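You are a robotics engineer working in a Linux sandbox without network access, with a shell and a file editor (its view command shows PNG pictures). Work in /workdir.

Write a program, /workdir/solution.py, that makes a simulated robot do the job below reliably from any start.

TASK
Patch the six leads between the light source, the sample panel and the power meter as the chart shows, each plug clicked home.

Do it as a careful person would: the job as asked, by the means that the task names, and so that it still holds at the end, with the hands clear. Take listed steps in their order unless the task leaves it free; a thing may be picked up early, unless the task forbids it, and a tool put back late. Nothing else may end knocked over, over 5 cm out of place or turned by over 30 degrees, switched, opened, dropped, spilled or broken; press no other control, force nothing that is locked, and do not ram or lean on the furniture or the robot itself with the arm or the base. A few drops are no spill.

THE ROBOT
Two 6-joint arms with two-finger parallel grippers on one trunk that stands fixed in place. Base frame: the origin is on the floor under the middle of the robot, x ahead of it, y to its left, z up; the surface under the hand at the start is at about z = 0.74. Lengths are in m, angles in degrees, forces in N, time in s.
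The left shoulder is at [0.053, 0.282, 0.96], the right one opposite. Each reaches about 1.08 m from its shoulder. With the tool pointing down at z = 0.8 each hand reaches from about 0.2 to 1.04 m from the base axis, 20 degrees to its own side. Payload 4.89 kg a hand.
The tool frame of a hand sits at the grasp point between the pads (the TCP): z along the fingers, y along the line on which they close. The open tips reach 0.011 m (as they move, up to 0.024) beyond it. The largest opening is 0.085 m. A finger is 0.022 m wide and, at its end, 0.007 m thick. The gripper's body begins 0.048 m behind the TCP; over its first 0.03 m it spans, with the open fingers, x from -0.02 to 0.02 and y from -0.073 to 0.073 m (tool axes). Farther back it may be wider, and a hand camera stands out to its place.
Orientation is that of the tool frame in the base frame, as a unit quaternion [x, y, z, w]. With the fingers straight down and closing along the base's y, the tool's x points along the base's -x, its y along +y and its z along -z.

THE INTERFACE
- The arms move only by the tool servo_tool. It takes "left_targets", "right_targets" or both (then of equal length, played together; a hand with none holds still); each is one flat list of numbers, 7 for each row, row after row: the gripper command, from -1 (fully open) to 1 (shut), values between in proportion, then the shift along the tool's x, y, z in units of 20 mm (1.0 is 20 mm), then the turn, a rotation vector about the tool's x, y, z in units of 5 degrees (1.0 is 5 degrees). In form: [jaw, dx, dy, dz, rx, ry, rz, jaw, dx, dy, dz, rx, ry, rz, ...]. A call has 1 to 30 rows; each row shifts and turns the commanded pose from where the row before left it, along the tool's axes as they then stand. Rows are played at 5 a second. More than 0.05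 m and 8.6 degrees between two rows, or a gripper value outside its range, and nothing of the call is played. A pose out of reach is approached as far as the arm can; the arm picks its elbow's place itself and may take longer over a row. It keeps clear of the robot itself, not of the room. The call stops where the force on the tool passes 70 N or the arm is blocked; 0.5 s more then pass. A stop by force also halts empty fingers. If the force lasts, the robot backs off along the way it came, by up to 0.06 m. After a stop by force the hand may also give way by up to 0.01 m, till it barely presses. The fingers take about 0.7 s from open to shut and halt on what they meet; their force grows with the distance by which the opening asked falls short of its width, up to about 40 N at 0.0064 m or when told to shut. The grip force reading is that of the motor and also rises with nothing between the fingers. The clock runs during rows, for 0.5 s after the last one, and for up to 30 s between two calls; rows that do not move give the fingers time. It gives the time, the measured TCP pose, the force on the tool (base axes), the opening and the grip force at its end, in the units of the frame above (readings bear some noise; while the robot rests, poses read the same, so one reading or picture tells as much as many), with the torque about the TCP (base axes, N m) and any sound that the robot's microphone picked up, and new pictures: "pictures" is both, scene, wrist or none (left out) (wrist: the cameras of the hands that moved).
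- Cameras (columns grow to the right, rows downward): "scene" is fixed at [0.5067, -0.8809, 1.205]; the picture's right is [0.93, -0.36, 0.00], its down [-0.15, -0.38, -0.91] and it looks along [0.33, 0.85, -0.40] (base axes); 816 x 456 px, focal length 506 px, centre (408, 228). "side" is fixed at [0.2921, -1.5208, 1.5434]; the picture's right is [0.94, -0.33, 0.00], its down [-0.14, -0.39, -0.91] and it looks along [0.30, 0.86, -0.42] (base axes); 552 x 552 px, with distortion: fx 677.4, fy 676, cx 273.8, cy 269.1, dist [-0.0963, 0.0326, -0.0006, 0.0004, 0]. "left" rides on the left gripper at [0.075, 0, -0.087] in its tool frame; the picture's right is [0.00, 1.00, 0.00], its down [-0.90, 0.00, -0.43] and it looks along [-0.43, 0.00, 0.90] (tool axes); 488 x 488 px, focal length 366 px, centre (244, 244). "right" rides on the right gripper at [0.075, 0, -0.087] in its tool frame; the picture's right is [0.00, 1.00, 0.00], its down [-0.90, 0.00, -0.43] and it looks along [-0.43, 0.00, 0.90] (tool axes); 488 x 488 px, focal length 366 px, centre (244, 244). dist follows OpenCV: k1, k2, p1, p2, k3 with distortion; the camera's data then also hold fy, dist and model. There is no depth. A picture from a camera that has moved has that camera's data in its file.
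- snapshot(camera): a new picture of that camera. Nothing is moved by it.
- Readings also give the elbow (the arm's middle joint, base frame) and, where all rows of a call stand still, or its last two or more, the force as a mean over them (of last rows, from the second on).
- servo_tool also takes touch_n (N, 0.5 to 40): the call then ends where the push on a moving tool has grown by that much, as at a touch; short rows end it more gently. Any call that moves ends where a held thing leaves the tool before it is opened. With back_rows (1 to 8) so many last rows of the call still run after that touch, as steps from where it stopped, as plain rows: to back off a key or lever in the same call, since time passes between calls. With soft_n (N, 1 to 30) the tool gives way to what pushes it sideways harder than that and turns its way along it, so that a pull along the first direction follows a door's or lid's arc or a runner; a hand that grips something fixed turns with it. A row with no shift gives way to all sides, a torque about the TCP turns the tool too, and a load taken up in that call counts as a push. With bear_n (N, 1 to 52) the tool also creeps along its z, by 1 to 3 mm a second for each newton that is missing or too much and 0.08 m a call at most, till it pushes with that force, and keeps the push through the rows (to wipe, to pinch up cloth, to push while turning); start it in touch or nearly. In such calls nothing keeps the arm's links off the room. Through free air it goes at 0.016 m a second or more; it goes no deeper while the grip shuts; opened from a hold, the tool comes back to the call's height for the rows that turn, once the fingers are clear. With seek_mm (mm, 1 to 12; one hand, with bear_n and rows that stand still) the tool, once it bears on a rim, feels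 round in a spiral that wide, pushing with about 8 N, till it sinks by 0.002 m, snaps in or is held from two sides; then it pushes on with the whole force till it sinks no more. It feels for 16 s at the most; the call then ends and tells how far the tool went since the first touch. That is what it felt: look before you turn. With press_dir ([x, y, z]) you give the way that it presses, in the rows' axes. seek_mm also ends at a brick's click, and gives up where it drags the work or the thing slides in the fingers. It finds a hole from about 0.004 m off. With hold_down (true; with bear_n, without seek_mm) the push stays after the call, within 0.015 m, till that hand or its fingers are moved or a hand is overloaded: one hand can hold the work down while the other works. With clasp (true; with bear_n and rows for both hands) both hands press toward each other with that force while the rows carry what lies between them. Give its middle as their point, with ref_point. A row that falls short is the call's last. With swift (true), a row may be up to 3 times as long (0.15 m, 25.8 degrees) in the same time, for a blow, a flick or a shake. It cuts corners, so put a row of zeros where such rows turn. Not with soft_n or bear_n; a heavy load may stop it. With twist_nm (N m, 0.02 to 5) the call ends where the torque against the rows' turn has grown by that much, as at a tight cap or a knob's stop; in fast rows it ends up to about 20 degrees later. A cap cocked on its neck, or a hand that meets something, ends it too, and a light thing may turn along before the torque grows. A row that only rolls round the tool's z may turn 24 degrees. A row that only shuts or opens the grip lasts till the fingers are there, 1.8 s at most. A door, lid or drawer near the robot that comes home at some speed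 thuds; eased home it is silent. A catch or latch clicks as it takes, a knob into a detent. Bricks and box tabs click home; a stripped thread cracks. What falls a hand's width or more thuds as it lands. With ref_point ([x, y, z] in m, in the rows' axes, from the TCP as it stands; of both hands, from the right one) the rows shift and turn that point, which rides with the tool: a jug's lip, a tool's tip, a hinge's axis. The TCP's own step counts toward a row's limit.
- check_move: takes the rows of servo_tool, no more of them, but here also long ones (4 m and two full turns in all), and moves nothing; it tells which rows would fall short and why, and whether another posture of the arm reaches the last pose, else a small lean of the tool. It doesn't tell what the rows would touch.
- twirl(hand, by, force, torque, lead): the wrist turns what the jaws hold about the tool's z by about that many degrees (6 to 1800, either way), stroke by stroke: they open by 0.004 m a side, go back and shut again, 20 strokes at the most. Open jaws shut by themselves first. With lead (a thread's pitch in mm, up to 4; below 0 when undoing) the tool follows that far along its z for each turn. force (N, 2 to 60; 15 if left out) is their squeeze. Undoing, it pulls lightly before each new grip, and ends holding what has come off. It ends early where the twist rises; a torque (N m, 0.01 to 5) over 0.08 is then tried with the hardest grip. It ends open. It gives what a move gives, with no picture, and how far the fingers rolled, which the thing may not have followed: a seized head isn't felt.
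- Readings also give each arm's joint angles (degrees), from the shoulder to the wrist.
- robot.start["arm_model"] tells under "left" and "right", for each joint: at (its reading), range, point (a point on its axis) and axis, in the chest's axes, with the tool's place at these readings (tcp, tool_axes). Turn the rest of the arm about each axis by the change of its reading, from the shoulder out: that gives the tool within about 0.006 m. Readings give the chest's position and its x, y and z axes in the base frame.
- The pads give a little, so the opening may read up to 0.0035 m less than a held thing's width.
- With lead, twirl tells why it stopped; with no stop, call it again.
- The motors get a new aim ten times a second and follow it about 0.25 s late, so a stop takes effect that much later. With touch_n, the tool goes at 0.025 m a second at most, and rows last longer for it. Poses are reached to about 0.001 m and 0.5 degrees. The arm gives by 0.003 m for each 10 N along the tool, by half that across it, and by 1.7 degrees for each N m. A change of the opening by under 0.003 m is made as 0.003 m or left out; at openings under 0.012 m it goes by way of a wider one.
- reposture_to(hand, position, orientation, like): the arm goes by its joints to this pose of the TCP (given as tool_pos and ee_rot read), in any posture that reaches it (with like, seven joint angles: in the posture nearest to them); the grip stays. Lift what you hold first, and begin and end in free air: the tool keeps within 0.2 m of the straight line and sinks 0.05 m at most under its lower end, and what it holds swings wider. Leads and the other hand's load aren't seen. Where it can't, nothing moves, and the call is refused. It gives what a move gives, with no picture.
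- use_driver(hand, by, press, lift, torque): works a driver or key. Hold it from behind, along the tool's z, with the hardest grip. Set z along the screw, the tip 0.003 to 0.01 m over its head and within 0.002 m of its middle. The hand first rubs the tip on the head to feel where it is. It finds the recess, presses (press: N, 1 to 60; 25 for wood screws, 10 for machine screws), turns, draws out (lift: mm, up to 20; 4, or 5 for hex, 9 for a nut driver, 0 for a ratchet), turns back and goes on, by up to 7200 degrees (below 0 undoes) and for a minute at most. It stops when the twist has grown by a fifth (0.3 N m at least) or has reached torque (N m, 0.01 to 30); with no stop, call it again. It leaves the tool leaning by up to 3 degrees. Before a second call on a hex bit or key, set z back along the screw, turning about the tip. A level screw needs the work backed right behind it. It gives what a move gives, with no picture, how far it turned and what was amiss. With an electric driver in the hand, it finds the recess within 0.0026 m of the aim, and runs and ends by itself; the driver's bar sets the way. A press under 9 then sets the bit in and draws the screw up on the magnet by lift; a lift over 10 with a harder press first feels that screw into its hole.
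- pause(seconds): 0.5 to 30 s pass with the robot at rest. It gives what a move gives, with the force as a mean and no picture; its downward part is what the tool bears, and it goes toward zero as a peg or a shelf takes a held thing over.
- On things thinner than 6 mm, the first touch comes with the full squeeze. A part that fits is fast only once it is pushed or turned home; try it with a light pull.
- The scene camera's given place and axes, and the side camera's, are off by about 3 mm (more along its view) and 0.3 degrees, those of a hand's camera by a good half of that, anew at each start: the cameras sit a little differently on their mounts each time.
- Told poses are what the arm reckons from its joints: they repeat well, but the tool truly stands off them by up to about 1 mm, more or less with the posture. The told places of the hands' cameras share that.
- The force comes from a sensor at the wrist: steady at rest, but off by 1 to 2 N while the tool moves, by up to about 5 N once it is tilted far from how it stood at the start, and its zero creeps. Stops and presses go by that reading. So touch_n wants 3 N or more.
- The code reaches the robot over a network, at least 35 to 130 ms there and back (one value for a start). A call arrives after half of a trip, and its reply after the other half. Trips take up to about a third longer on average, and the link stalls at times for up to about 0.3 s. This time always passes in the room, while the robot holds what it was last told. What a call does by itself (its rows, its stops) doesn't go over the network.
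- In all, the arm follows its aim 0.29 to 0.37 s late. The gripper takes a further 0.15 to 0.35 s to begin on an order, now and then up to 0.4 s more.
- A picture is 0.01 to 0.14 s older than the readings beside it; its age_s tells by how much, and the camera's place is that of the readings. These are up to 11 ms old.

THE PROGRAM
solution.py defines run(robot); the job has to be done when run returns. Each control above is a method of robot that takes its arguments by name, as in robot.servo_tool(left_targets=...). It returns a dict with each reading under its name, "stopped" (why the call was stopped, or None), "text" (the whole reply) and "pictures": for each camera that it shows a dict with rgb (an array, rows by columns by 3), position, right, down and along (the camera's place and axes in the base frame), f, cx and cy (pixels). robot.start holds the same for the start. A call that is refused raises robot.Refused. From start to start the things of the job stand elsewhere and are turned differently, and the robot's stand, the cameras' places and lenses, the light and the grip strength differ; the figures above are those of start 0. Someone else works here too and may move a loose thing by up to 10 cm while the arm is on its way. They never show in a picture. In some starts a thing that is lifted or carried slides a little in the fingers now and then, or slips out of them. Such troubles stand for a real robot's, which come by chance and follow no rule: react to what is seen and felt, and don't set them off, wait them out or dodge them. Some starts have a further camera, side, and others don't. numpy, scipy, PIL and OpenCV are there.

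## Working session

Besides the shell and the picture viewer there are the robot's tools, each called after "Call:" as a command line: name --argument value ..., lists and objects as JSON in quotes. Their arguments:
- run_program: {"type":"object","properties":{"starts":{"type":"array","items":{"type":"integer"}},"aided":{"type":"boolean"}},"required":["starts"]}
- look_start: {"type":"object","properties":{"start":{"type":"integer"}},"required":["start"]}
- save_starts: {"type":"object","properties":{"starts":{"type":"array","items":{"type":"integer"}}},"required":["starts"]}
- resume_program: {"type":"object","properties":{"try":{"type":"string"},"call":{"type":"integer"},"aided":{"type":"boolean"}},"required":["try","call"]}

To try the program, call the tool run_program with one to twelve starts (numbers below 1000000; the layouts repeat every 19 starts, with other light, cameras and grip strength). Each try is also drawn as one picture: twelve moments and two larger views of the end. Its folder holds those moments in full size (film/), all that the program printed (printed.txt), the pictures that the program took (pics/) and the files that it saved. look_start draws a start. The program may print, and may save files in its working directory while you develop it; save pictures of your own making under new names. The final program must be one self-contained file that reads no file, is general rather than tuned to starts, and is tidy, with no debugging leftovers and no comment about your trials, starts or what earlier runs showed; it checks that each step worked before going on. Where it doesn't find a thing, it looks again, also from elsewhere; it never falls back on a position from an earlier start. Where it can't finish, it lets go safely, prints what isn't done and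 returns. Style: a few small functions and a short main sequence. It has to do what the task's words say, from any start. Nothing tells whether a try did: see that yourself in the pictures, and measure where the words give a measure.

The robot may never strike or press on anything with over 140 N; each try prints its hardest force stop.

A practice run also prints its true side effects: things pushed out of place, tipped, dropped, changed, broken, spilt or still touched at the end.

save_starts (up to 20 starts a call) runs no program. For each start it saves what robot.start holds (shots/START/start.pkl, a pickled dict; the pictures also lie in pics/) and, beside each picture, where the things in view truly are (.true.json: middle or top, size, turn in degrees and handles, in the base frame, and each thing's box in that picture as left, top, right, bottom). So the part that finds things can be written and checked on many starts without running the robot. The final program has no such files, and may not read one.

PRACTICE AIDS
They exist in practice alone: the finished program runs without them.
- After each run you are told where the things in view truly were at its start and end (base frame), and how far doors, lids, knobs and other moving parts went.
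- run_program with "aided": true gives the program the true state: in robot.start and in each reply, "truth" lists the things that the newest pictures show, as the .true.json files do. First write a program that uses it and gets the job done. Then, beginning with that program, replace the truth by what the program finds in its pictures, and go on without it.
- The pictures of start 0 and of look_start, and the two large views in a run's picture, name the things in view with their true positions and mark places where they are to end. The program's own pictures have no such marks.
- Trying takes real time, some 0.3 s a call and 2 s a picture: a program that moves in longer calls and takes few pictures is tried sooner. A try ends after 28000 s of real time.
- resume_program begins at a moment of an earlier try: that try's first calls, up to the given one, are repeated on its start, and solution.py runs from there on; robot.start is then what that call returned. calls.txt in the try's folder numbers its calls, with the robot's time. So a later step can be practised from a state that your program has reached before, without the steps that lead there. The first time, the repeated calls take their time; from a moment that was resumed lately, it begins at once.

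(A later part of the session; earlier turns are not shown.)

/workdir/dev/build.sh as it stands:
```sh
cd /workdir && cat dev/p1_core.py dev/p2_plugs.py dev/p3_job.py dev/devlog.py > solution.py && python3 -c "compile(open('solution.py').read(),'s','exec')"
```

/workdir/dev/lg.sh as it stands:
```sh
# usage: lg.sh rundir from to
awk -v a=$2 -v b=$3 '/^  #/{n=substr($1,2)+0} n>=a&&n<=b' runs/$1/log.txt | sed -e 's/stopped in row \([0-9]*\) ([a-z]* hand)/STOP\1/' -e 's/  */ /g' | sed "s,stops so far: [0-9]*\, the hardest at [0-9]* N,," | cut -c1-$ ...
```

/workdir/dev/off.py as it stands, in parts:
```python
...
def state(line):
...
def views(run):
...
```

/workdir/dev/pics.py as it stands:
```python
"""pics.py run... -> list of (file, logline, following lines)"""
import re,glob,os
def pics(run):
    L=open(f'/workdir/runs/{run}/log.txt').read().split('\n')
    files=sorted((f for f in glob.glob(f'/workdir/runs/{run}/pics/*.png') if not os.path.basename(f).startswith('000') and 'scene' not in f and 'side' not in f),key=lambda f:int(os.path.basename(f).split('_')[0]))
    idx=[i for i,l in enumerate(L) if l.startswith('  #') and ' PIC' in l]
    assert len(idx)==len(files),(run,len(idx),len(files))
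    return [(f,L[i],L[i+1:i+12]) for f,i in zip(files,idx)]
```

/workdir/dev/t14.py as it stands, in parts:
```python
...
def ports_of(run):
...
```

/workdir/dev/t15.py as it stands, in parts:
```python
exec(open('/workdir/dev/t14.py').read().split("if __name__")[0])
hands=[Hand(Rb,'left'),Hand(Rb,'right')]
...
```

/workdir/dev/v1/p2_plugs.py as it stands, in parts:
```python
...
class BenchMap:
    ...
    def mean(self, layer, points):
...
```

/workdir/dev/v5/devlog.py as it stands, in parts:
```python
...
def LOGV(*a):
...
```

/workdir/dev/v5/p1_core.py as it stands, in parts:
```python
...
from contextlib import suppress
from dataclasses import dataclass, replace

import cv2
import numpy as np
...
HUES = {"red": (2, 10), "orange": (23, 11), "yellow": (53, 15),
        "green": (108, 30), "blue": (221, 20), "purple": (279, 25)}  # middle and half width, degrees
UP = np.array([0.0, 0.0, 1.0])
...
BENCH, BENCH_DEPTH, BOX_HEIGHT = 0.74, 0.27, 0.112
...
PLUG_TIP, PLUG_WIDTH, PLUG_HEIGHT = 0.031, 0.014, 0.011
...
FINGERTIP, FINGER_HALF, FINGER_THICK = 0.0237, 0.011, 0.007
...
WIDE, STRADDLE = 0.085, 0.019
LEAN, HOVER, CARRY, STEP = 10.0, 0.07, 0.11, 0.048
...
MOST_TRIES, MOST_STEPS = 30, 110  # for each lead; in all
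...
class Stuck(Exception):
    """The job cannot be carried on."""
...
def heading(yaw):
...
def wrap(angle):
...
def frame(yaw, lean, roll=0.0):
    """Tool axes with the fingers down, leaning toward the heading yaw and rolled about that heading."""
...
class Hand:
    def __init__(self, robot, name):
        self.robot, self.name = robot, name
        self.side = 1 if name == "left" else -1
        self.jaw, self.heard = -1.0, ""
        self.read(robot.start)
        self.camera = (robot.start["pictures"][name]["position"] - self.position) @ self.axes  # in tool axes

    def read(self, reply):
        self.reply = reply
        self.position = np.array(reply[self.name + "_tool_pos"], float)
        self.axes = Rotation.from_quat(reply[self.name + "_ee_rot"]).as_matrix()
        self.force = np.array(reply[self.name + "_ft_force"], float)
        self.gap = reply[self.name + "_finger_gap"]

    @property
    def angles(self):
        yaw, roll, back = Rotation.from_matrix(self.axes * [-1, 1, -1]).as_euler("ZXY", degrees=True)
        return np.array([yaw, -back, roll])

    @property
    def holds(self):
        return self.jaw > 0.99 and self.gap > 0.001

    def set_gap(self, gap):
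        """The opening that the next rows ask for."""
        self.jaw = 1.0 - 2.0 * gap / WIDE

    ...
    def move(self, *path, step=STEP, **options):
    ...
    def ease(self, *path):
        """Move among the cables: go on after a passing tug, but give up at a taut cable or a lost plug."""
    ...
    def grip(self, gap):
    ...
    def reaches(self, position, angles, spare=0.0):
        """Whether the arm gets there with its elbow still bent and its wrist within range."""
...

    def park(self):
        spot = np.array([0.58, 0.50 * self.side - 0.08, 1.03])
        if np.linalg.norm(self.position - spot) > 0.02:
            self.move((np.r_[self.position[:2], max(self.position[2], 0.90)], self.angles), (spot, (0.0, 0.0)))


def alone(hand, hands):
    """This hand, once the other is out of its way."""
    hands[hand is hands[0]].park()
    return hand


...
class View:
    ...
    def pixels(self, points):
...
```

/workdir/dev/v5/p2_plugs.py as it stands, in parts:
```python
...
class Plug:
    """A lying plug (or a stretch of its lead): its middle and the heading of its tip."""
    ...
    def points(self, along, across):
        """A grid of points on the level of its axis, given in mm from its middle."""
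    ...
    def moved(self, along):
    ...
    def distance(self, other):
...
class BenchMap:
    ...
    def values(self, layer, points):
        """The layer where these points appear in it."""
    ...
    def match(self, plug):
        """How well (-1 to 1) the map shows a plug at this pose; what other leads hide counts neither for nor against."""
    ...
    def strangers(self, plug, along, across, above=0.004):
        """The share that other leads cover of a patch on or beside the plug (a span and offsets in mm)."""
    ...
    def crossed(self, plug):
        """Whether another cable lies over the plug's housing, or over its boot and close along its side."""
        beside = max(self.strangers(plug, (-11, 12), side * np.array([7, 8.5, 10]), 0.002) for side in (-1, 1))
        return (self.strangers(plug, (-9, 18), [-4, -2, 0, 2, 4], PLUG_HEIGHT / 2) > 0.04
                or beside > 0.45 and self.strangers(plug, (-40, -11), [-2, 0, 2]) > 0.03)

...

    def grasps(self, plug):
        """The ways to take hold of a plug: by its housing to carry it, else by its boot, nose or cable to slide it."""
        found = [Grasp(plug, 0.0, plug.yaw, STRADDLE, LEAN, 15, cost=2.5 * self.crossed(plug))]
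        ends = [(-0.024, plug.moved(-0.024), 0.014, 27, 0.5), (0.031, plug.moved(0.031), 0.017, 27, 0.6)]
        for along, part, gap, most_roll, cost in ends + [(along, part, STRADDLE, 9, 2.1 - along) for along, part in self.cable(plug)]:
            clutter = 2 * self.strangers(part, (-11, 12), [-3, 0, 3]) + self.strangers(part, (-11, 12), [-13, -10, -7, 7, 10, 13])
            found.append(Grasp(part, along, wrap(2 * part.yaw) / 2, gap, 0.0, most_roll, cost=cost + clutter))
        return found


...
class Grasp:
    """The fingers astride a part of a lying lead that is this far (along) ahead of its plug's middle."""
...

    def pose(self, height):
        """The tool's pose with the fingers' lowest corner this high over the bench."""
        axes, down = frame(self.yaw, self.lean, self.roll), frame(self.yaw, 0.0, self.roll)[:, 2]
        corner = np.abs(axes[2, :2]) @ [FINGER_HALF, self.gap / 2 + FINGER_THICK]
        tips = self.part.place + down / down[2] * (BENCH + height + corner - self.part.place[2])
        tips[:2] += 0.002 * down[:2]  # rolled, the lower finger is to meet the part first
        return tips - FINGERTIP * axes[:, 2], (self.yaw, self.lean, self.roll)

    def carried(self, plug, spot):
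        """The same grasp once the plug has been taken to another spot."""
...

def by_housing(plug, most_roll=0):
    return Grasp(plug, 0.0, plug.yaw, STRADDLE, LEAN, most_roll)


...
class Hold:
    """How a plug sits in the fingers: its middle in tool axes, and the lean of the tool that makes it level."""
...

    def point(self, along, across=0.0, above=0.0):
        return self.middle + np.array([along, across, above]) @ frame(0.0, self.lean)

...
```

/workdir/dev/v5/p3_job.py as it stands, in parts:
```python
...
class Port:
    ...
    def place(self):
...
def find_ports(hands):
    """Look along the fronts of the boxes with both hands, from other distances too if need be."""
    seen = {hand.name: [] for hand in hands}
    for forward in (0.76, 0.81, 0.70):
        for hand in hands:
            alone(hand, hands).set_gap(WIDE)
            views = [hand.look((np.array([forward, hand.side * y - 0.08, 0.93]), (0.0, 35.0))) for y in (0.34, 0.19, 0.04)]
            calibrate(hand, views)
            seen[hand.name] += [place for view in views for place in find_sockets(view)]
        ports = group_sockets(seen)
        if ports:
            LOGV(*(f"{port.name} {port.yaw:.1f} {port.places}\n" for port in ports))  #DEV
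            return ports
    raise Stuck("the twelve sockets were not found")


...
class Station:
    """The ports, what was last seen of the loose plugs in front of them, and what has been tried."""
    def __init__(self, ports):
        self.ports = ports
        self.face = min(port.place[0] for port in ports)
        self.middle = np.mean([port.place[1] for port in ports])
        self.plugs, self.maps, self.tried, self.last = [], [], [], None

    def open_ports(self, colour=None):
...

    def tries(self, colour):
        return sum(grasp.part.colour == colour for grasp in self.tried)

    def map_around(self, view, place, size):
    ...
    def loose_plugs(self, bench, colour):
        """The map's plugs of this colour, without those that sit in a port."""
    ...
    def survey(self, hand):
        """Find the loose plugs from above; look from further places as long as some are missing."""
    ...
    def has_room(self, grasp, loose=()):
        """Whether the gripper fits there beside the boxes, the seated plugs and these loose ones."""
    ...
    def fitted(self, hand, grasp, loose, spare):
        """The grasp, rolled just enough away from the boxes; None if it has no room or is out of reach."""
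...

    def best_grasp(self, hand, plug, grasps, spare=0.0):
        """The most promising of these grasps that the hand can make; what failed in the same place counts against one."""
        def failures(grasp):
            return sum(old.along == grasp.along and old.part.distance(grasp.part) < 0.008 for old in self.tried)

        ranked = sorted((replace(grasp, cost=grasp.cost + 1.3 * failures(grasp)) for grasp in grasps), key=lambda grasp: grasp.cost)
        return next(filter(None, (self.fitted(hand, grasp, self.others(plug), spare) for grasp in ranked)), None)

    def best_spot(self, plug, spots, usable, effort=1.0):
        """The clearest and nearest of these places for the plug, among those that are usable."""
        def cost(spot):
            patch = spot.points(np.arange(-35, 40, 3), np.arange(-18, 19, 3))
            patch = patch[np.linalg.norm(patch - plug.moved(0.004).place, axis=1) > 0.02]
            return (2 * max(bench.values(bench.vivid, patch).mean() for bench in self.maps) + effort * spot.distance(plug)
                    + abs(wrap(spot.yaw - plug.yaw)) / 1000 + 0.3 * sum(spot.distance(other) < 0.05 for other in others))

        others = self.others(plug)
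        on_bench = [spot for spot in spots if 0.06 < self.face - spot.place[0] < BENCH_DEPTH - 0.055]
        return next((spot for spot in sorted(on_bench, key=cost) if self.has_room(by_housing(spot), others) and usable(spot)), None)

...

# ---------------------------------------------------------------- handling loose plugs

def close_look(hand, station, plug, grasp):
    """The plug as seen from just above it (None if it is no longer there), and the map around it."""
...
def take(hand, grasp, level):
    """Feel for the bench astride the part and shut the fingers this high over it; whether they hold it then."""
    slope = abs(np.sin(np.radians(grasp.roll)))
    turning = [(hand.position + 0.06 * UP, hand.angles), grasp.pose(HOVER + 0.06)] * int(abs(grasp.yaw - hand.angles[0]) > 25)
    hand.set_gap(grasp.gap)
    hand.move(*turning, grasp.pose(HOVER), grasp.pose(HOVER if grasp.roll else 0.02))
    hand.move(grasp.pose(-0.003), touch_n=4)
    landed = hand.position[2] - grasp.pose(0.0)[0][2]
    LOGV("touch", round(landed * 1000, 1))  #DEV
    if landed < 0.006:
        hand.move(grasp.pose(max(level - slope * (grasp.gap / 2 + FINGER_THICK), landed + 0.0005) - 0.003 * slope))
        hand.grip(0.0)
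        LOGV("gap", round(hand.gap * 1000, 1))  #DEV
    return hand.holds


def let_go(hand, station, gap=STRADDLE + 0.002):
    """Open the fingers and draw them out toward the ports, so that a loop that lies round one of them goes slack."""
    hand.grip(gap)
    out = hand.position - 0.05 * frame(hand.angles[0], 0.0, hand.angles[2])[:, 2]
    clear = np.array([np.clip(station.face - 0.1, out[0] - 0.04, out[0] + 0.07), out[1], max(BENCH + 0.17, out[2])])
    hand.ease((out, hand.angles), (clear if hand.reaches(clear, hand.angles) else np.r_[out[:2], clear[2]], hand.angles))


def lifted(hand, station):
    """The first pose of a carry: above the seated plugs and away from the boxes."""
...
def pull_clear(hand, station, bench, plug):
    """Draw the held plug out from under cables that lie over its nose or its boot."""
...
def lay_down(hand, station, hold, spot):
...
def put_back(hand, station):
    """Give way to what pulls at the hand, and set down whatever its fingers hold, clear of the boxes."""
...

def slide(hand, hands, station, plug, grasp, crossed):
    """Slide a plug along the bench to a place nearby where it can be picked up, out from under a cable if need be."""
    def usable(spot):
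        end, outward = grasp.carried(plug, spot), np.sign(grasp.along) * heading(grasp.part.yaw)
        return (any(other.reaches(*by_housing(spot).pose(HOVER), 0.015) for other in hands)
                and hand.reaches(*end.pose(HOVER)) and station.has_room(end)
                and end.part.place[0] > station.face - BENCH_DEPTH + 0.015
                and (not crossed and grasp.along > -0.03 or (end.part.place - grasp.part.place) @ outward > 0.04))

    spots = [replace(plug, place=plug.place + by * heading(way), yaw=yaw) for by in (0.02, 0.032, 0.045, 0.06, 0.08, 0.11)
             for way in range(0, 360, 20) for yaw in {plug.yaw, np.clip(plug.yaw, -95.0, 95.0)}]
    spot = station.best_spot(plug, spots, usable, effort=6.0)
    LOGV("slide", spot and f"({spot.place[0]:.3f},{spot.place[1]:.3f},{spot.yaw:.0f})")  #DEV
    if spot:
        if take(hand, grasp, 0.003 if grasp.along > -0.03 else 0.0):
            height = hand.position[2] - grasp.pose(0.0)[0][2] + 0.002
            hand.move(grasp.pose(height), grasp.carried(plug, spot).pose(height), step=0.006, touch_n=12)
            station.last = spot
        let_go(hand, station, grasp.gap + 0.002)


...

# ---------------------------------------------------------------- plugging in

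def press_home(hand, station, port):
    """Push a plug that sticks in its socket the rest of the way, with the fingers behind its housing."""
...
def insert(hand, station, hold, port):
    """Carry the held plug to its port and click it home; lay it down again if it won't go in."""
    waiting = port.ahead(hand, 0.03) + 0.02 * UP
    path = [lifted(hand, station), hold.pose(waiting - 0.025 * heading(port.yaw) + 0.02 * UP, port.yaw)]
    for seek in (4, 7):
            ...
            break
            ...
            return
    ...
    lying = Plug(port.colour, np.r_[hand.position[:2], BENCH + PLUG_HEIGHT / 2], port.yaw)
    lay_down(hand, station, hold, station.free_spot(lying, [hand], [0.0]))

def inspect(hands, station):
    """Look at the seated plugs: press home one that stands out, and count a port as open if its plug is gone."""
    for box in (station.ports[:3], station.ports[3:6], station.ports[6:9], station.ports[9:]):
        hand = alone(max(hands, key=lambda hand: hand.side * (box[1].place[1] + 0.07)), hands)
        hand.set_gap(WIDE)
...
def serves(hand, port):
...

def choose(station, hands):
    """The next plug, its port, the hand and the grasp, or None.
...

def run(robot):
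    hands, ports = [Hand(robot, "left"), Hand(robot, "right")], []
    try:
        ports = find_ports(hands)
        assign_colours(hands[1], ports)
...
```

```bash
cd /workdir; sh dev/lg.sh 017_start48 22 27 330 | grep -E "survey|PIC"; python3 dev/jx.py -a 017_start19 017_start51 017_start41| grep -E "orange|==|purple" | cut -c1-140 | awk 'length<1000' | grep -v "roll" | head -70; python3 dev/sm.py 1.0 3 0,0,488,330 017_start48:23,24,25 017_start41:380,381,382
```

```text
 #24 t=60.7 l n=12 p=[ 0.6637 -0.1007 1.1101] a=[-0.2 0.1 0.1] f=[ 0.2 -0.3 -0.4] g=84.6 PIC 
 #25 t=63.5 l n=5 p=[ 0.6638 -0.1008 1.1101] a=[ 0.4 -0.1 -22.4] f=[-1.1 -1.7 -0.4] g=84.6 PIC 
 #26 t=65.7 l n=6 p=[ 0.6649 -0.0014 1.1103] a=[-0.1 0.2 9.4] f=[ 0.7 -0.1 0. ] g=84.6 PIC 
 #27 t=67.4 l n=4 p=[ 0.574 -0.0003 1.1098] a=[-0. -0.1 0.2] f=[0.3 0.3 0.2] g=84.6 PIC 
survey r(0.723,-0.008,-77,0.7) o(0.771,-0.257,68,0.7) o(0.760,-0.194,71,0.7) y(0.611,-0.060,-90,0.8) y(0.642,0.004,-90,0.8) g(0.652,-0.091,77,0.7) g(0.670,-0.161,77,0.7) b(0.633,-0.260,95,0.9) b(0.669,-0.322,94,0.8) p(0.771,-0.081,-74,0.7) p(0.817,-0.018,-72,0.6)
== 017_start19: 46 jobs, t=1567.6, Not patched: B
  #10 purple C l (0.87,0.12,-100) boot/-24 g7.9
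  #21 purple C l (0.83,0.12,-101) OK
  #37 orange 1IN r (0.84,-0.18,82) housing/-3 relay
  #51 orange 1IN r (0.76,-0.18,83) draw OK
  #69 purple 3IN l (0.83,0.06,-101) relay
  #83 purple 3IN r (0.80,-0.00,-106) OK
  #222 orange B r (0.81,-0.11,68) draw relay
  #270 orange B l (0.79,-0.00,-5) boot g8.4
  #312 orange B l (0.79,0.02,13) boot g8.4
  #354 orange B l (0.79,0.04,-7) boot g8.4
  #396 orange B l (0.79,0.07,6) boot g8.4
  #495 orange B l (0.79,0.08,-6) boot g8.4
  #522 orange B l (0.79,0.08,-4) nose g7.7
  #548 orange B l (0.80,0.10,-2) boot g8.4
  #574 orange B l (0.79,0.10,-2) nose g7.7
  #600 orange B l (0.79,0.12,0) boot g8.4
  #626 orange B l (0.79,0.11,-2) nose g7.7
  #652 orange B l (0.80,0.10,-7) boot g8.4 inspect B 0.0 0.0 inspect B 0.0 0.0 inspect B 0.0 0.0
== 017_start51: 44 jobs, t=1595.1, Not patched: B, 2 OUT, Z
  #10 purple C l (0.87,0.05,-72) boot/15 g8.0
  #21 purple C l (0.83,0.05,-76) OK
  #37 purple 3IN r (0.86,-0.03,-61) housing/12 g15.2 relay
  #51 purple 3IN r (0.83,-0.04,-52) OK
  #67 orange 1IN r (0.85,-0.26,62) housing/-12 g15.2 relay
  #80 orange 1IN r (0.83,-0.37,65) g17.9
  #89 orange B l (0.85,-0.19,62) nose/-24 g0.0
  #99 orange B l (0.86,-0.19,55) nose/-27 g0.0
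  #108 orange 1IN r cable46/-3 g1.9
  #118 orange 1IN r (0.83,-0.23,49) OK
  #182 orange B r (0.80,-0.32,-27) boot g8.4
  #208 orange B r (0.80,-0.32,-26) nose g7.6
  #400 orange B r (0.80,-0.33,-35) nose g7.6 [seen 1/3]
  #508 orange B r (0.79,-0.45,2) boot g8.0 [seen 1/3]
  #540 orange B r (0.79,-0.47,-4) boot g8.4 [seen 1/3]
  #591 orange B r (0.79,-0.48,-3) nose g7.6 [seen 1/3]
  #623 orange B r (0.79,-0.48,-2) boot g8.4 [seen 1/3]
  #636 orange B r (0.80,-0.49,-9) boot g8.4 [seen 1/3]
== 017_start41: 26 jobs, t=1086.5, Not patched: C
  #44 orange B r (0.81,-0.40,76) housing/-15 g15.1 relay LOST#50 SNAG INTERRUPTED
  #54 purple C r (0.79,-0.04,-75) housing/3 relay
  #67 purple 3IN r (0.73,-0.15,-75) OK
  #83 orange 1IN r (0.79,-0.32,76) housing/-6 g14.8 relay
  #96 orange 1IN r (0.77,-0.31,77) OK
  #112 orange B r (0.81,-0.40,68) boot/-12 g8.1
  #122 orange B r (0.79,-0.38,72) housing/-3 relay
  #135 orange B r (0.66,-0.19,124) relay
  #148 orange B l (0.65,-0.18,54) OK
  #198 purple C r (0.77,-0.11,-70) FORCE#203(70) INTERRUPTED
  #272 purple C r (0.76,-0.12,-63) boot g8.1
  #282 purple C r (0.78,-0.11,-56) tug#289(4) tug#290(5) tug#291(6) tug#292(7) tug#293(8) tug#294(10) SNAG
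  #302 purple C r (0.73,-0.17,-55 X) nose land10.7
  #327 purple C r (0.73,-0.17,-55 s0.55 X) boot land7.2
  #334 purple C r (0.73,-0.17,-56 X) g13.9 back draw tug#342(7) tug#344(9) tug#345(10) tug#346(11) tug#347(12) SNAG tug#349(14) tug#350(13) 
  #363 purple C l (0.73,-0.17,-50 s0.47 X) boot land6.5
  #373 purple C r (0.73,-0.17,-50 s0.52 X) nose land8.0 [seen 0/1] inspect C 0.0 0.0 [seen 0/1] inspect C 0.0 0.0 [seen 0/1] inspect C 0.0 0
```

View /workdir/dev/a.png

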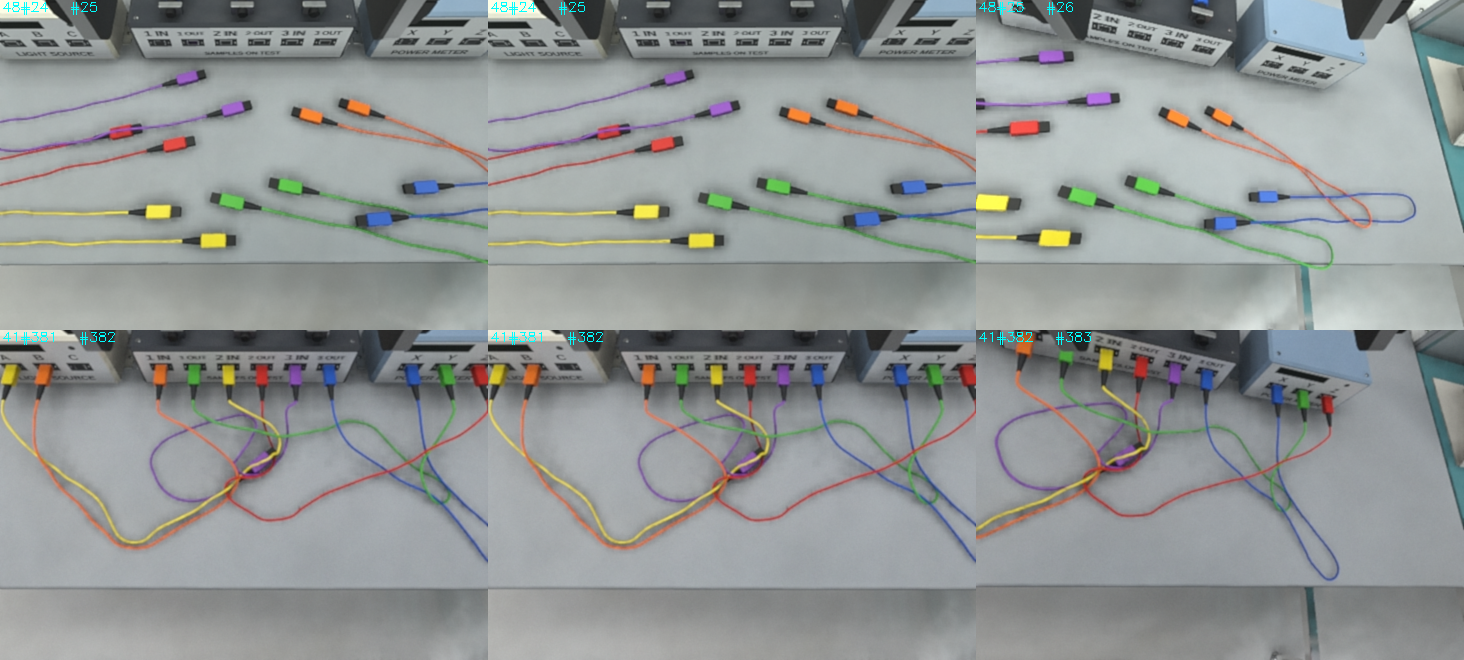

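```bash
cd /workdir/dev; cat sub.py; python3 - <<'E'
from sub import sub
# ---- core
sub('p1_core.py','''    def park(self):
        spot = np.array([0.58, 0.50 * self.side - 0.08, 1.03])
        if np.linalg.norm(self.position - spot) > 0.02:
            self.move((np.r_[self.position[:2], max(self.position[2], 0.90)], self.angles), (spot, (0.0, 0.0)))


def alone(hand, hands):
    """This hand, once the other is out of its way."""
    hands[hand is hands[0]].park()
    return hand
''','''    def park(self):
        if not self.parked:
            self.move((np.r_[self.position[:2], max(self.position[2], 0.90)], self.angles), (self.home, (0.0, 0.0)))

    def alone(self):
        """This hand, once the other is out of its way."""
        self.other.park()
        return self
''')
sub('p1_core.py','''        self.jaw, self.heard = -1.0, ""
''','''        self.home = np.array([0.58, 0.50 * self.side - 0.08, 1.03])
        self.jaw, self.heard, self.other = -1.0, "", None
''')
sub('p1_core.py','''    def set_gap(self, gap):''','''    @property
    def parked(self):
        return np.linalg.norm(self.position - self.home) < 0.02

    def set_gap(self, gap):''')
sub('p1_core.py','from dataclasses import dataclass, replace\n','from dataclasses import dataclass, replace\nfrom itertools import islice\n')
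# ---- plugs
sub('p2_plugs.py','''        """Whether another cable lies over the plug's housing, or over its boot and close along its side."""
        beside = max(self.strangers(plug, (-11, 12), side * np.array([7, 8.5, 10]), 0.002) for side in (-1, 1))
        return (self.strangers(plug, (-9, 18), [-4, -2, 0, 2, 4], PLUG_HEIGHT / 2) > 0.04
''','''        """Whether its own or another cable lies over the plug's housing, or another over its boot and along its side."""
        along = np.arange(-70, 50)
        own = np.array([self.values(self.colours[plug.colour], plug.points(along, [across]) + 0.005 * UP) for across in (-12, 12)])
        beside = max(self.strangers(plug, (-11, 12), side * np.array([7, 8.5, 10]), 0.002) for side in (-1, 1))
        return (own.max(1).min() > 0.6 and -16 < along[own.argmax(1)].mean() < 18
                or self.strangers(plug, (-9, 18), [-4, -2, 0, 2, 4], PLUG_HEIGHT / 2) > 0.04
''')
sub('p2_plugs.py','''    def grasps(self, plug):
        """The ways to take hold of a plug: by its housing to carry it, else by its boot, nose or cable to slide it."""
        found = [Grasp(plug, 0.0, plug.yaw, STRADDLE, LEAN, 15, cost=2.5 * self.crossed(plug))]
        ends = [(-0.024, plug.moved(-0.024), 0.014, 27, 0.5), (0.031, plug.moved(0.031), 0.017, 27, 0.6)]
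        for along, part, gap, most_roll, cost in ends + [(along, part, STRADDLE, 9, 2.1 - along) for along, part in self.cable(plug)]:
            clutter = 2 * self.strangers(part, (-11, 12), [-3, 0, 3]) + self.strangers(part, (-11, 12), [-13, -10, -7, 7, 10, 13])
            found.append(Grasp(part, along, wrap(2 * part.yaw) / 2, gap, 0.0, most_roll, cost=cost + clutter))
        return found
''','''    def stretches(self, colour):
        """Stretches of a lead's cable from all over the map."""
        def shown(part):
            return self.values(self.colours[colour], part.points(np.arange(-12, 13, 3), [0])).mean()

        line = self.colours[colour].copy()
        while line.max() > 0.45:
            cell = np.unravel_index(np.argmax(line), line.shape)
            cv2.circle(line, (int(cell[1]), int(cell[0])), 15, 0.0, -1)
            part = max((Plug(colour, self.corner + np.r_[cell, 0] / 1000, yaw) for yaw in range(-90, 90, 10)), key=shown)
            if shown(part) > 0.4:
                yield part

    def pinch(self, part, along, cost, gap=STRADDLE, most_roll=9):
        """An upright grasp on a part of a lead; other cables on and beside the part add to its cost."""
        beside = self.values(self.vivid, part.points(np.arange(-11, 12), [-13, -10, -7, 7, 10, 13]) + 0.004 * UP).mean()
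        cost += 2 * self.strangers(part, (-11, 12), [-3, 0, 3]) + beside
        return Grasp(part, along, wrap(2 * part.yaw) / 2, gap, 0.0, most_roll, cost=cost)

    def grasps(self, plug):
        """The ways to take hold of a plug: by its housing to carry it, else by its boot, nose or cable to slide it."""
        return [replace(by_housing(plug), cost=2.5 * self.crossed(plug)),
                self.pinch(plug.moved(-0.024), -0.024, 0.5, 0.014, 27), self.pinch(plug.moved(0.031), 0.031, 0.6, 0.017, 18),
                *(self.pinch(part, along, 2.1 - along) for along, part in self.cable(plug))]
''')
sub('p2_plugs.py','''def by_housing(plug, most_roll=0):
    return Grasp(plug, 0.0, plug.yaw, STRADDLE, LEAN, most_roll)
''','''def by_housing(plug):
    return Grasp(plug, 0.0, plug.yaw, STRADDLE, LEAN)


def by_front(plug):
    """A grasp on the front of the housing, which leaves its rear to the other hand."""
    return Grasp(plug.moved(0.02), 0.02, plug.yaw, STRADDLE, 0.0)
''')
sub('p2_plugs.py','''    def point(self, along, across=0.0, above=0.0):''','''    @classmethod
    def at(cls, plug, position, angles):
        """The hold that fingers at this pose get on a lying plug."""
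        return cls((plug.place - position) @ frame(*angles) * [1, 0, 1], angles[1])

    def point(self, along, across=0.0, above=0.0):''')
sub('p1_core.py','from itertools import islice\n','')
E
python3 - <<'E'
s=open('/workdir/dev/p3_job.py').read()
def sub(a,b):
    global s
    assert s.count(a)==1,(s.count(a),a); s=s.replace(a,b)
def between(a,b,new):
    global s
    i=s.index(a); j=s.index(b,i); s=s[:i]+new+s[j:]
sub("alone(hand, hands).set_gap(WIDE)","hand.alone().set_gap(WIDE)")
sub("hand = alone(max(hands, key=lambda hand: hand.side * (box[1].place[1] + 0.07)), hands)","hand = max(hands, key=lambda hand: hand.side * (box[1].place[1] + 0.07)).alone()")
sub("""        self.middle = np.mean([port.place[1] for port in ports])
""","""        self.edge, self.middle = self.face - BENCH_DEPTH, np.mean([port.place[1] for port in ports])
""")
between("    def best_spot(self","\n\n# ---------------------------------------------------------------- handling",'''    def can_take(self, hand, grasp):
        """Whether the hand can make this grasp, even if the plug ends up a little nearer to the boxes."""
        nearer = replace(grasp, part=replace(grasp.part, place=grasp.part.place + 0.006 * heading(0.0)))
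        return hand.reaches(*nearer.pose(HOVER), 0.012) and self.has_room(nearer)

    def best_spot(self, plug, spots, usable, effort):
        """The clearest and nearest of these places for the plug, among those that are usable; a cable is better drawn than pushed."""
        def cost(spot):
            patch = spot.points(np.arange(-35, 40, 3), np.arange(-18, 19, 3))
            patch = patch[np.linalg.norm(patch - plug.moved(0.004).place, axis=1) > 0.02]
            backward = max(0.0, (plug.place - spot.place) @ heading(plug.yaw))
            return (2 * max(bench.values(bench.vivid, patch).mean() for bench in self.maps) + effort * spot.distance(plug) + 2 * backward
                    + abs(wrap(spot.yaw - plug.yaw)) / 1000 + 0.15 * sum(spot.distance(other) < 0.045 for other in others))

        others = self.others(plug)
        on_bench = [spot for spot in spots if self.edge + 0.055 < spot.place[0] < self.face - 0.06]
        return next((spot for spot in sorted(on_bench, key=cost) if usable(spot) and self.has_room(by_housing(spot), others)), None)

    def free_spot(self, plug, hand, taker=None, way=by_housing):
        """A clear place where the hand can lay the plug that it holds, and the taker can take it in this way."""
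        def usable(spot):
            return self.can_take(hand, by_housing(spot)) and self.can_take(taker or hand, way(spot))

        spots = [replace(plug, place=np.array([self.face - back, self.middle + aside, plug.place[2]]), yaw=share * plug.yaw)
                 for back in np.arange(0.08, 0.215, 0.015) for aside in np.arange(-0.34, 0.35, 0.02) for share in (1.0, 0.5, 0.0)]
        return self.best_spot(plug, spots, usable, 1.5) or replace(plug, place=np.r_[self.face - 0.15, plug.place[1:]])
''')
sub("""    if landed < 0.006:
        hand.move(grasp.pose(max(level - slope * (grasp.gap / 2 + FINGER_THICK), landed + 0.0005) - 0.003 * slope))
""","""    if landed < 0.0055:
        free = landed + (0.0013 if landed > 0.002 else 0.0005)  # so as not to rub a cable that a finger stands on
        hand.move(grasp.pose(max(level - slope * (grasp.gap / 2 + FINGER_THICK), free) - 0.003 * slope))
""")
between("def slide(","\n\n# ---------------------------------------------------------------- plugging in",'''def slide(hand, station, plug, grasp, crossed):
    """Slide a plug along the bench to a place nearby where it can be picked up, out from under a cable if need be."""
    def usable(spot):
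        end, outward = grasp.carried(plug, spot), np.sign(grasp.along) * heading(grasp.part.yaw)
        return ((not crossed and not grasp.on_cable or (end.part.place - grasp.part.place) @ outward > 0.04)
                and end.part.place[0] > station.edge + 0.015 and hand.reaches(*end.pose(HOVER)) and station.has_room(end)
                and any(station.can_take(taker, by_housing(spot)) for taker in (hand, hand.other)))

    spots = [replace(plug, place=plug.place + by * heading(way), yaw=yaw) for by in (0.02, 0.032, 0.045, 0.06, 0.08, 0.11)
             for way in range(0, 360, 20) for yaw in {plug.yaw, np.clip(plug.yaw, -95.0, 95.0)}]
    spot = station.best_spot(plug, spots, usable, 6.0)
    LOGV("slide", spot and f"({spot.place[0]:.3f},{spot.place[1]:.3f},{spot.yaw:.0f})")  #DEV
    if spot:
        if take(hand, grasp, 0.0 if grasp.on_cable else 0.003) and grasp.on_cable == (hand.gap < 0.005):
            height = hand.position[2] - grasp.pose(0.0)[0][2] + 0.002
            hand.move(grasp.pose(height), grasp.carried(plug, spot).pose(height), step=0.006, touch_n=12)
            station.last = spot
        let_go(hand, station, grasp.gap + 0.002)


def fish(hand, station, grasp):
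    """Lift a lead by its cable till the plug at its end hangs free, and lay it out along the bench."""
    LOGV("JOB", grasp.part.colour, "fish", hand.name, 0.0, 0.0)  #DEV
    LOGV(f"fish{grasp.part.place[:2].round(2)}{grasp.part.yaw}")  #DEV
    station.tried.append(grasp)
    hand.alone().move((np.r_[grasp.part.place[:2], BENCH + 0.2], (grasp.yaw, 0.0)))
    if take(hand, grasp, 0.0):
        top = np.array([station.face - 0.14, hand.position[1], BENCH + 0.33])
        with suppress(Interrupted):
            hand.ease((hand.position + 0.02 * UP, hand.angles), (top, hand.angles))
        hand.ease((top + [0.0, 0.16 * np.sign(station.middle - top[1]), -0.29], hand.angles))
    let_go(hand, station)


def pass_over(giver, station, plug):
    """Pass a plug that lies on its side to the other hand, the two at right angles; the new hold, which is flat, or None."""
    def pose(hand, back=0.0):
        angles = (0.0, holds[hand].lean, -45.0 * hand.side)
        return meeting - frame(*angles) @ (holds[hand].middle + back * UP), angles

    taker, plug = giver.other, close_look(giver.alone(), station, plug, by_front(plug))[0]
    if not plug or not station.fitted(giver, by_front(plug), (), 0.0):
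        return None
    if not take(giver, by_front(plug), 0.003) or not lies_on_side(giver):
        return let_go(giver, station)
    meeting = np.array([station.face - 0.17, np.clip(plug.place[1], -0.15, 0.1), BENCH + 0.13])
    holds = {giver: Hold.at(plug, giver.position, giver.angles), taker: Hold.at(plug, *by_housing(plug.moved(-0.007)).pose(0.0025))}
    giver.ease(lifted(giver, station), pose(giver))
    taker.set_gap(0.028)
    taker.move(pose(taker, 0.12), pose(taker, 0.03))
    taker.move(pose(taker), touch_n=4)
    if not taker.reply["stopped"]:
        taker.grip(0.0)
    LOGV("passed", round(taker.gap * 1000, 1))  #DEV
    keeper = taker if taker.holds and taker.gap > PLUG_HEIGHT - 0.001 else giver
    keeper.other.grip(STRADDLE)
    keeper.other.move(pose(keeper.other, 0.08))
    keeper.alone().ease(holds[keeper].pose(meeting + PLUG_TIP * heading(0.0), 0.0))
    return holds[taker] if lies_flat(taker) else put_back(keeper, station)
''')
sub('''def let_go(hand''','''def lies_flat(hand):
    """Whether the fingers hold a plug's housing squarely by its width."""
    return hand.holds and abs(hand.gap - PLUG_WIDTH) < 0.00095


def lies_on_side(hand):
    return hand.holds and abs(hand.gap - PLUG_HEIGHT - 0.0005) < 0.0015


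def let_go(hand''')
sub("station.free_spot(lying, [hand], [0.0])","station.free_spot(lying, hand)")
between("def choose(","def run(robot)",'''def urgency(station, plug):
    """How soon a plug should be dealt with.

    First comes one that was just moved, then those at the bench's edge and beside the boxes, then the mate of a seated
    one, then lead by lead from the front, since the loop of a lead sweeps over what lies before it. Of a lead's two plugs
    the one that lies further back goes first, so that its cable doesn't cross the other.
    """
    clearance, last = station.face - plug.place[0], station.last
    behind = sum(np.sign((mate.place - plug.place) @ heading(plug.yaw)) for mate in station.mates(plug))
    return (0.9 * bool(last and last.colour == plug.colour and last.distance(plug) < 0.03)
            + 0.8 * (plug.moved(-0.09).place[0] < station.edge) + (clearance < 0.09) * (1.0 - 9 * clearance)
            + 0.3 * (len(station.open_ports(plug.colour)) == 1) + clearance + 0.06 * behind
            - 0.1 * max(station.tries(plug.colour) - 6, 0))


def bother(station, plug, port, hands):
    """What speaks against this port for the plug: plugs that lie under it, and a mate that must cross over or change hands."""
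    cost = 0.25 * sum(other.place[0] > station.face - 0.1 and abs(other.place[1] - port.place[1]) < 0.04 for other in station.others(plug))
    for mate, rest in zip(station.mates(plug), [rest for rest in station.open_ports(plug.colour) if rest is not port]):
        cost += 0.04 * ((plug.place[1] > mate.place[1]) != (port.place[1] > rest.place[1]))
        cost += 0.08 * (not any(hand.reaches(*by_housing(mate).pose(HOVER)) and serves(hand, rest) for hand in hands))
    return cost


def choose(station, hands):
    """The next hand, plug, port and grasp, or None."""
    options = []
    for plug in station.plugs:
        grasps = max(station.maps, key=lambda bench: bench.match(plug)).grasps(plug)
        for hand in hands:
            grasp = station.best_grasp(hand, grasps, station.others(plug), spare=0.007)
            for port in station.open_ports(plug.colour) if grasp else ():
                cost = 0.1 * grasp.cost + 0.08 * bool(grasp.along or not serves(hand, port)) - 0.02 * hand.side * plug.place[1]
                options.append((cost + bother(station, plug, port, hands) - urgency(station, plug), hand, plug, port, grasp))
    return min(options, key=lambda option: option[0])[1:] if options else None


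def choose_cable(station, hands, only_hanging):
    """A hand and a grasp on the cable of a lead that has a plug out of sight, or None."""
    for colour in HUES:
        ends = [end.place for end in station.plugs + [port for port in station.ports if port.filled] if end.colour == colour]
        parts = [(bench, part) for bench in station.maps for part in bench.stretches(colour)] if len(ends) < 2 else []
        if only_hanging and not any(abs(part.place[0] - station.edge) < 0.015 for _, part in parts):
            continue
        grasps = [bench.pinch(part, -0.3, 5 * part.place[0] - 2 * sum(np.linalg.norm(part.place - end) for end in ends))
                  for bench, part in parts if station.edge + 0.02 < part.place[0] < station.face - 0.09]
        options = [(hand, grasp) for hand in hands for grasp in [station.best_grasp(hand, grasps, station.plugs, spare=0.03)] if grasp]
        if options:
            return min(options, key=lambda option: option[1].cost - 0.1 * option[0].side * option[1].part.place[1])
    return None


def deliver(hand, station, bench, plug, port):
    """Plug in the plug just taken, or lay it where it can be taken better; lay it down too if its cable catches."""
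    hold, on_side = Hold.at(plug, hand.position, hand.angles), lies_on_side(hand)
    if on_side:
        taker, way = hand if serves(hand.other, port) else hand.other, by_front
    else:
        taker, way = hand if serves(hand, port) else hand.other, by_housing
    try:
        pull_clear(hand, station, bench, plug)
        if lies_flat(hand) and taker is hand:
            return insert(hand, station, hold, port)
        LOGV("relay")  #DEV
        lay_down(hand, station, hold, station.free_spot(plug, hand, taker, way))
    except Interrupted as trouble:
        LOGV("snag", trouble)  #DEV
        if not hand.holds:
            raise
        return lay_down(hand, station, hold, station.free_spot(plug, hand))
    hold = on_side and pass_over(taker, station, station.last)
    return hold and insert(taker.other, station, hold, port)


def work_on(station, hand, plug, port, grasp):
    """One step toward patching a port: free the plug, hand it on or plug it in."""
    LOGV("JOB", plug.colour, port.name, hand.name, round(grasp.along, 3), grasp.roll)  #DEV
    hand.alone()
    planned, bench, station.last = grasp, None, None
    if not grasp.on_cable:
        plug, bench = close_look(hand, station, plug, grasp)
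        grasp = plug and station.best_grasp(hand, bench.grasps(plug), station.others(plug))
    station.tried.append(grasp or planned)
    if not grasp:
        return
    LOGV("grasp", round(grasp.along, 3), grasp.roll)  #DEV
    if grasp.along:
        slide(hand, station, plug, grasp, bench and bench.crossed(plug))
    elif take(hand, grasp, 0.0035) and PLUG_HEIGHT - 0.001 < hand.gap < PLUG_WIDTH + 0.003:
        deliver(hand, station, bench, plug, port)
    else:
        let_go(hand, station)


def next_step(station, hands):
    """Look over the bench and do what is most pressing; whether there was anything to do."""
    station.survey(min(hands[::-1], key=lambda hand: hand.parked).alone())
    job = choose(station, hands)
    cable = choose_cable(station, hands, only_hanging=bool(job))
    if cable:
        fish(cable[0], station, cable[1])
    elif job:
        work_on(station, *job)
    return bool(cable or job)


def recover(hand, station):
    for _ in range(5):
        with suppress(Interrupted):
            return put_back(hand, station)
    raise Stuck(f"the {hand.name} hand is caught")


def patch_all(station, hands):
    """Work on the open ports for as long as a plug can be found and reached, and check the result."""
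    checks = 0
    for _ in range(MOST_STEPS):
        try:
            if station.open_ports() and next_step(station, hands):
                continue
            inspect(hands, station)
            checks += 1
            if checks == 3 or not station.open_ports():
                return
        except Interrupted as trouble:
            LOGV("interrupted", trouble)  #DEV
            recover(trouble.hand, station)
            if trouble.hand.other.holds:
                recover(trouble.hand.other.alone(), station)


''')
sub('''    hands, ports = [Hand(robot, "left"), Hand(robot, "right")], []
''','''    hands, ports = [Hand(robot, "left"), Hand(robot, "right")], []
    hands[1].other, hands[0].other = hands
''')
sub('''    def tries(self, colour):''','''    def mates(self, plug):
        return [other for other in self.others(plug) if other.colour == plug.colour]

    def tries(self, colour):''')
between("    def best_grasp(","    def can_take",'''    def best_grasp(self, hand, grasps, loose, spare=0.0):
        """The most promising of these grasps that the hand can make; what failed in the same place counts against one."""
        def failures(grasp):
            near = 0.02 if grasp.on_cable else 0.008
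            return sum(old.along == grasp.along and old.part.distance(grasp.part) < near for old in self.tried)

        grasps = [replace(grasp, cost=grasp.cost + 1.3 * failures(grasp)) for grasp in grasps if self.tries(grasp.part.colour) < MOST_TRIES]
        return next(filter(None, (self.fitted(hand, grasp, loose, spare) for grasp in sorted(grasps, key=lambda grasp: grasp.cost))), None)

''')
open('/workdir/dev/p3_job.py','w').write(s)
import sys; sys.path.insert(0,'/workdir/dev'); import os; os.chdir('/workdir/dev')
from sub import sub as sub2
sub2('p2_plugs.py','''    def pose(self, height):''','''    @property
    def on_cable(self):
        return self.along < -0.03

    def pose(self, height):''')
E
cd /workdir; sh dev/build.sh; cat dev/t14.py
```

```text
def sub(path, old, new):
    path = '/workdir/dev/' + path
    s = open(path).read(); assert s.count(old) == 1, (path, old, s.count(old)); open(path, 'w').write(s.replace(old, new))
# dry run of the planner on recorded surveys
exec(open('/workdir/dev/off.py').read())
def ports_of(run):
    P=[]
    for l in open(f'runs/{run}/log.txt'):
        m=re.match(r"\s*(A|B|C|X|Y|Z|\d IN|\d OUT) (-?[\d.]+) (\{.*\})",l)
        if m: P.append(Port(m[1],eval(m[3].replace('array','np.array')),float(m[2])))
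    for p,c in zip(P,'yellow orange purple orange green yellow red purple blue blue green red'.split()): p.colour=c
    return P
if __name__=='__main__':
  hands=[Hand(Rb,'left'),Hand(Rb,'right')]
  for run in sys.argv[1:]:
    S=Station(ports_of(run))
    V=[v for f,h,v,nx in views(run)]; first=[k for k,(f,l,nx) in enumerate(pics(run)) if nx[0].startswith('survey')][0]
    v=V[first]; t=time.time()
    S.maps=[S.map_around(v,np.array([S.face,S.middle]),np.array([.36,.55]))]
    S.plugs=[p for c in HUES for p in S.loose_plugs(S.maps[0],c)]
    print(run,len(S.plugs),round(time.time()-t,2))
    for p in sorted(S.plugs,key=lambda p:-p.place[0])[:5]:
        G=S.maps[0].grasps(p); print('  ',p.colour,p.place[:2],round(p.yaw),[(g and (round(g.along,3),g.roll,round(g.cost,2))) for g in (S.best_grasp(h,p,G) for h in hands)])
    t=time.time(); j=choose(S,hands); print('  ->',j[0].colour,j[0].place,j[1].name,j[2].name,j[3].along,j[3].roll,round(time.time()-t,2))
```

```bash
cd /workdir/dev; python3 - <<'E'
from sub import sub
sub('p3_job.py','''    if on_side:
        taker, way = hand if serves(hand.other, port) else hand.other, by_front
    else:
        taker, way = hand if serves(hand, port) else hand.other, by_housing
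    try:
        pull_clear(hand, station, bench, plug)
        if lies_flat(hand) and taker is hand:
            return insert(hand, station, hold, port)
        LOGV("relay")  #DEV
        lay_down(hand, station, hold, station.free_spot(plug, hand, taker, way))
''','''    next_hand = hand if serves(hand.other if on_side else hand, port) else hand.other
    try:
        pull_clear(hand, station, bench, plug)
        if lies_flat(hand) and next_hand is hand:
            return insert(hand, station, hold, port)
        LOGV("relay")  #DEV
        lay_down(hand, station, hold, station.free_spot(plug, hand, next_hand, by_front if on_side else by_housing))
''')
sub('p3_job.py','''    hold = on_side and pass_over(taker, station, station.last)
    return hold and insert(taker.other, station, hold, port)
''','''    hold = on_side and pass_over(next_hand, station, station.last)
    return hold and insert(next_hand.other, station, hold, port)
''')
E
cd /workdir; sh dev/build.sh; cat > dev/t23.py <<'E'
__name__='x'; exec(open('/workdir/dev/t14.py').read())
def LOGV(*a): pass
hands=[Hand(Rb,'left'),Hand(Rb,'right')]; hands[1].other,hands[0].other=hands
def station_at(run,n=0,filled=()):
    S=Station(ports_of(run))
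    for p in S.ports: p.filled=p.name.replace(' ','') in filled
    P=pics(run); V=[v for f,h,v,nx in views(run)]
    last=next(k for k,(f,l,nx) in enumerate(P) if nx[0].startswith('survey') and int(l.split()[0][1:])>=n); first=last
    while P[first-1][2][0].startswith('  #') and abs(state(P[first-1][1]).position[2]-1.11)<0.01: first-=1
    S.maps=[S.map_around(v,np.array([S.face,S.middle]),np.array([.36,.55])) for v in V[first:last+1]]
    S.plugs=[p for c in HUES for p in S.loose_plugs(S.maps[0],c)[:len(S.open_ports(c))]]
    return S
if len(sys.argv)>1:
  for run in sys.argv[1:]:
    S=station_at(run); out=[]
    while S.plugs:
        j=choose(S,hands)
        if not j: out.append('NONE'); break
        h,p,port,g=j; out.append(f"{p.colour[0]}{port.name.replace(' ','')}{h.name[0]}"+('' if not g.along else f'({g.along*1000:.0f}/{g.roll:.0f})')+('' if serves(h,port) else '*'))
        S.plugs=[q for q in S.plugs if q is not p]; port.filled=True
    print(run,' '.join(out))
E
python3 dev/t23.py $(ls runs | grep ^017); cat > dev/t24.py <<'E'
exec(open('/workdir/dev/t23.py').read())
T=[]
for run,n,filled,col in (('017_start41',381,'A B 1IN 1OUT 2IN 2OUT 3IN 3OUT X Y Z','purple'),('017_start51',384,'A C 1IN 1OUT 2IN 3IN 3OUT X Y','red')):
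    S=station_at(run,n,filled.split()); t=time.time()
    for urgent in (True,False):
        c=choose_cable(S,hands,urgent); print(run,len(S.maps),urgent,c and (c[0].name,c[1]),round(time.time()-t,1))
    v=S.maps[0].view; im=np.clip(v.rgb*170,0,255).astype(np.uint8)[...,::-1].copy(); im=cv2.resize(im,None,fx=1.6,fy=1.6)
    for b in S.maps:
      for part in b.stretches(col):
        a=(v.pixels(part.points([-6,6],[0]))*1.6).astype(int); cv2.line(im,tuple(map(int,a[0])),tuple(map(int,a[1])),(0,0,0),1)
    cv2.circle(im,tuple(map(int,v.pixels(c[1].part.place)*1.6)),9,(0,0,255),2)
    T.append(im[::-1,::-1][100:])
cv2.imwrite('/workdir/dev/a.png',np.hstack(T))
E
python3 dev/t24.py
```

```text
017_start19 pCl(-24/-24) oBr(-24/0)* p3INl(-24/-3)* o1INr bXr b3OUTr yAl y2INr r2OUTr rZr gYr g1OUTr
017_start20 pCl(-24/18) oBl o1INr p3INl(-24/24)* bXr b3OUTr yAl y2INl gYr g1OUTr r2OUTl rZr
017_start40 oBr(-24/-15)* o1INr(-24/-9) pCl p3INr bXr b3OUTr yAl y2INr gYr g1OUTr r2OUTl* rZr
017_start41 yAl oBr(-24/-15)* pCr o1INr(-24/-3) p3INr y2INr bXr b3OUTr gYr g1OUTr r2OUTr rZr
017_start42 oBr(-24/-21)* gYr(-24/21) g1OUTr(31/-0) o1INr(-24/-9) pCl(-24/-27) p3INr yAl y2INr bXr b3OUTr r2OUTl* rZr
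017_start43 oBr* o1INr(-24/0) pCl(-24/9) p3INr bXr b3OUTr yAl y2INl gYr g1OUTr r2OUTl rZr
017_start44 rZr(-24/-21) pCr(31/9) r2OUTr p3INr yAl y2INr bXr b3OUTr gYr g1OUTr oBr(-24/6)* o1INr
017_start46 yAl oBr(-24/24)* pCr(-24/-0)* p3INr(-24/-0) y2INr o1INr(-24/9) bXr b3OUTr gYr g1OUTr r2OUTr rZr
017_start47 gYr(-24/-9) g1OUTr pCl p3INr oBr o1INr(-24/0) bXr b3OUTr yAr y2INr r2OUTr rZr
017_start48 pCr(-24/18)* p3INr(-24/12) o1INr oBr* yAl y2INr bXr b3OUTr gYr g1OUTr r2OUTr rZr
017_start50 oBr(-24/24)* o1INr(-24/9) bXr b3OUTr yAl y2INr gYr g1OUTr r2OUTr rZr p3INr pCr(-24/-3)*
017_start51 pCl(-24/18) p3INr(-24/12) oBr(-24/-9)* o1INr(-61/0) bXr b3OUTr yAl y2INr gYr g1OUTr r2OUTl* rZr
017_start41 4 True None 0.1
017_start41 4 False ('right', Grasp(part=Plug(colour='purple', place=array([ 0.6874, -0.0757,  0.7455]), yaw=80, score=0.0), along=-0.3, yaw=80.0, gap=0.019, lean=0.0, most_roll=9, roll=np.float64(0.0), cost=np.float64(3.0043700106935307))) 0.2
017_start51 4 True ('left', Grasp(part=Plug(colour='red', place=array([0.6995, 0.0487, 0.7455]), yaw=30, score=0.0), along=-0.3, yaw=30.0, gap=0.019, lean=0.0, most_roll=9, roll=np.float64(0.0), cost=np.float64(3.3931334223812986))) 0.1
017_start51 4 False ('left', Grasp(part=Plug(colour='red', place=array([0.6995, 0.0487, 0.7455]), yaw=30, score=0.0), along=-0.3, yaw=30.0, gap=0.019, lean=0.0, most_roll=9, roll=np.float64(0.0), cost=np.float64(3.3931334223812986))) 0.2
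```

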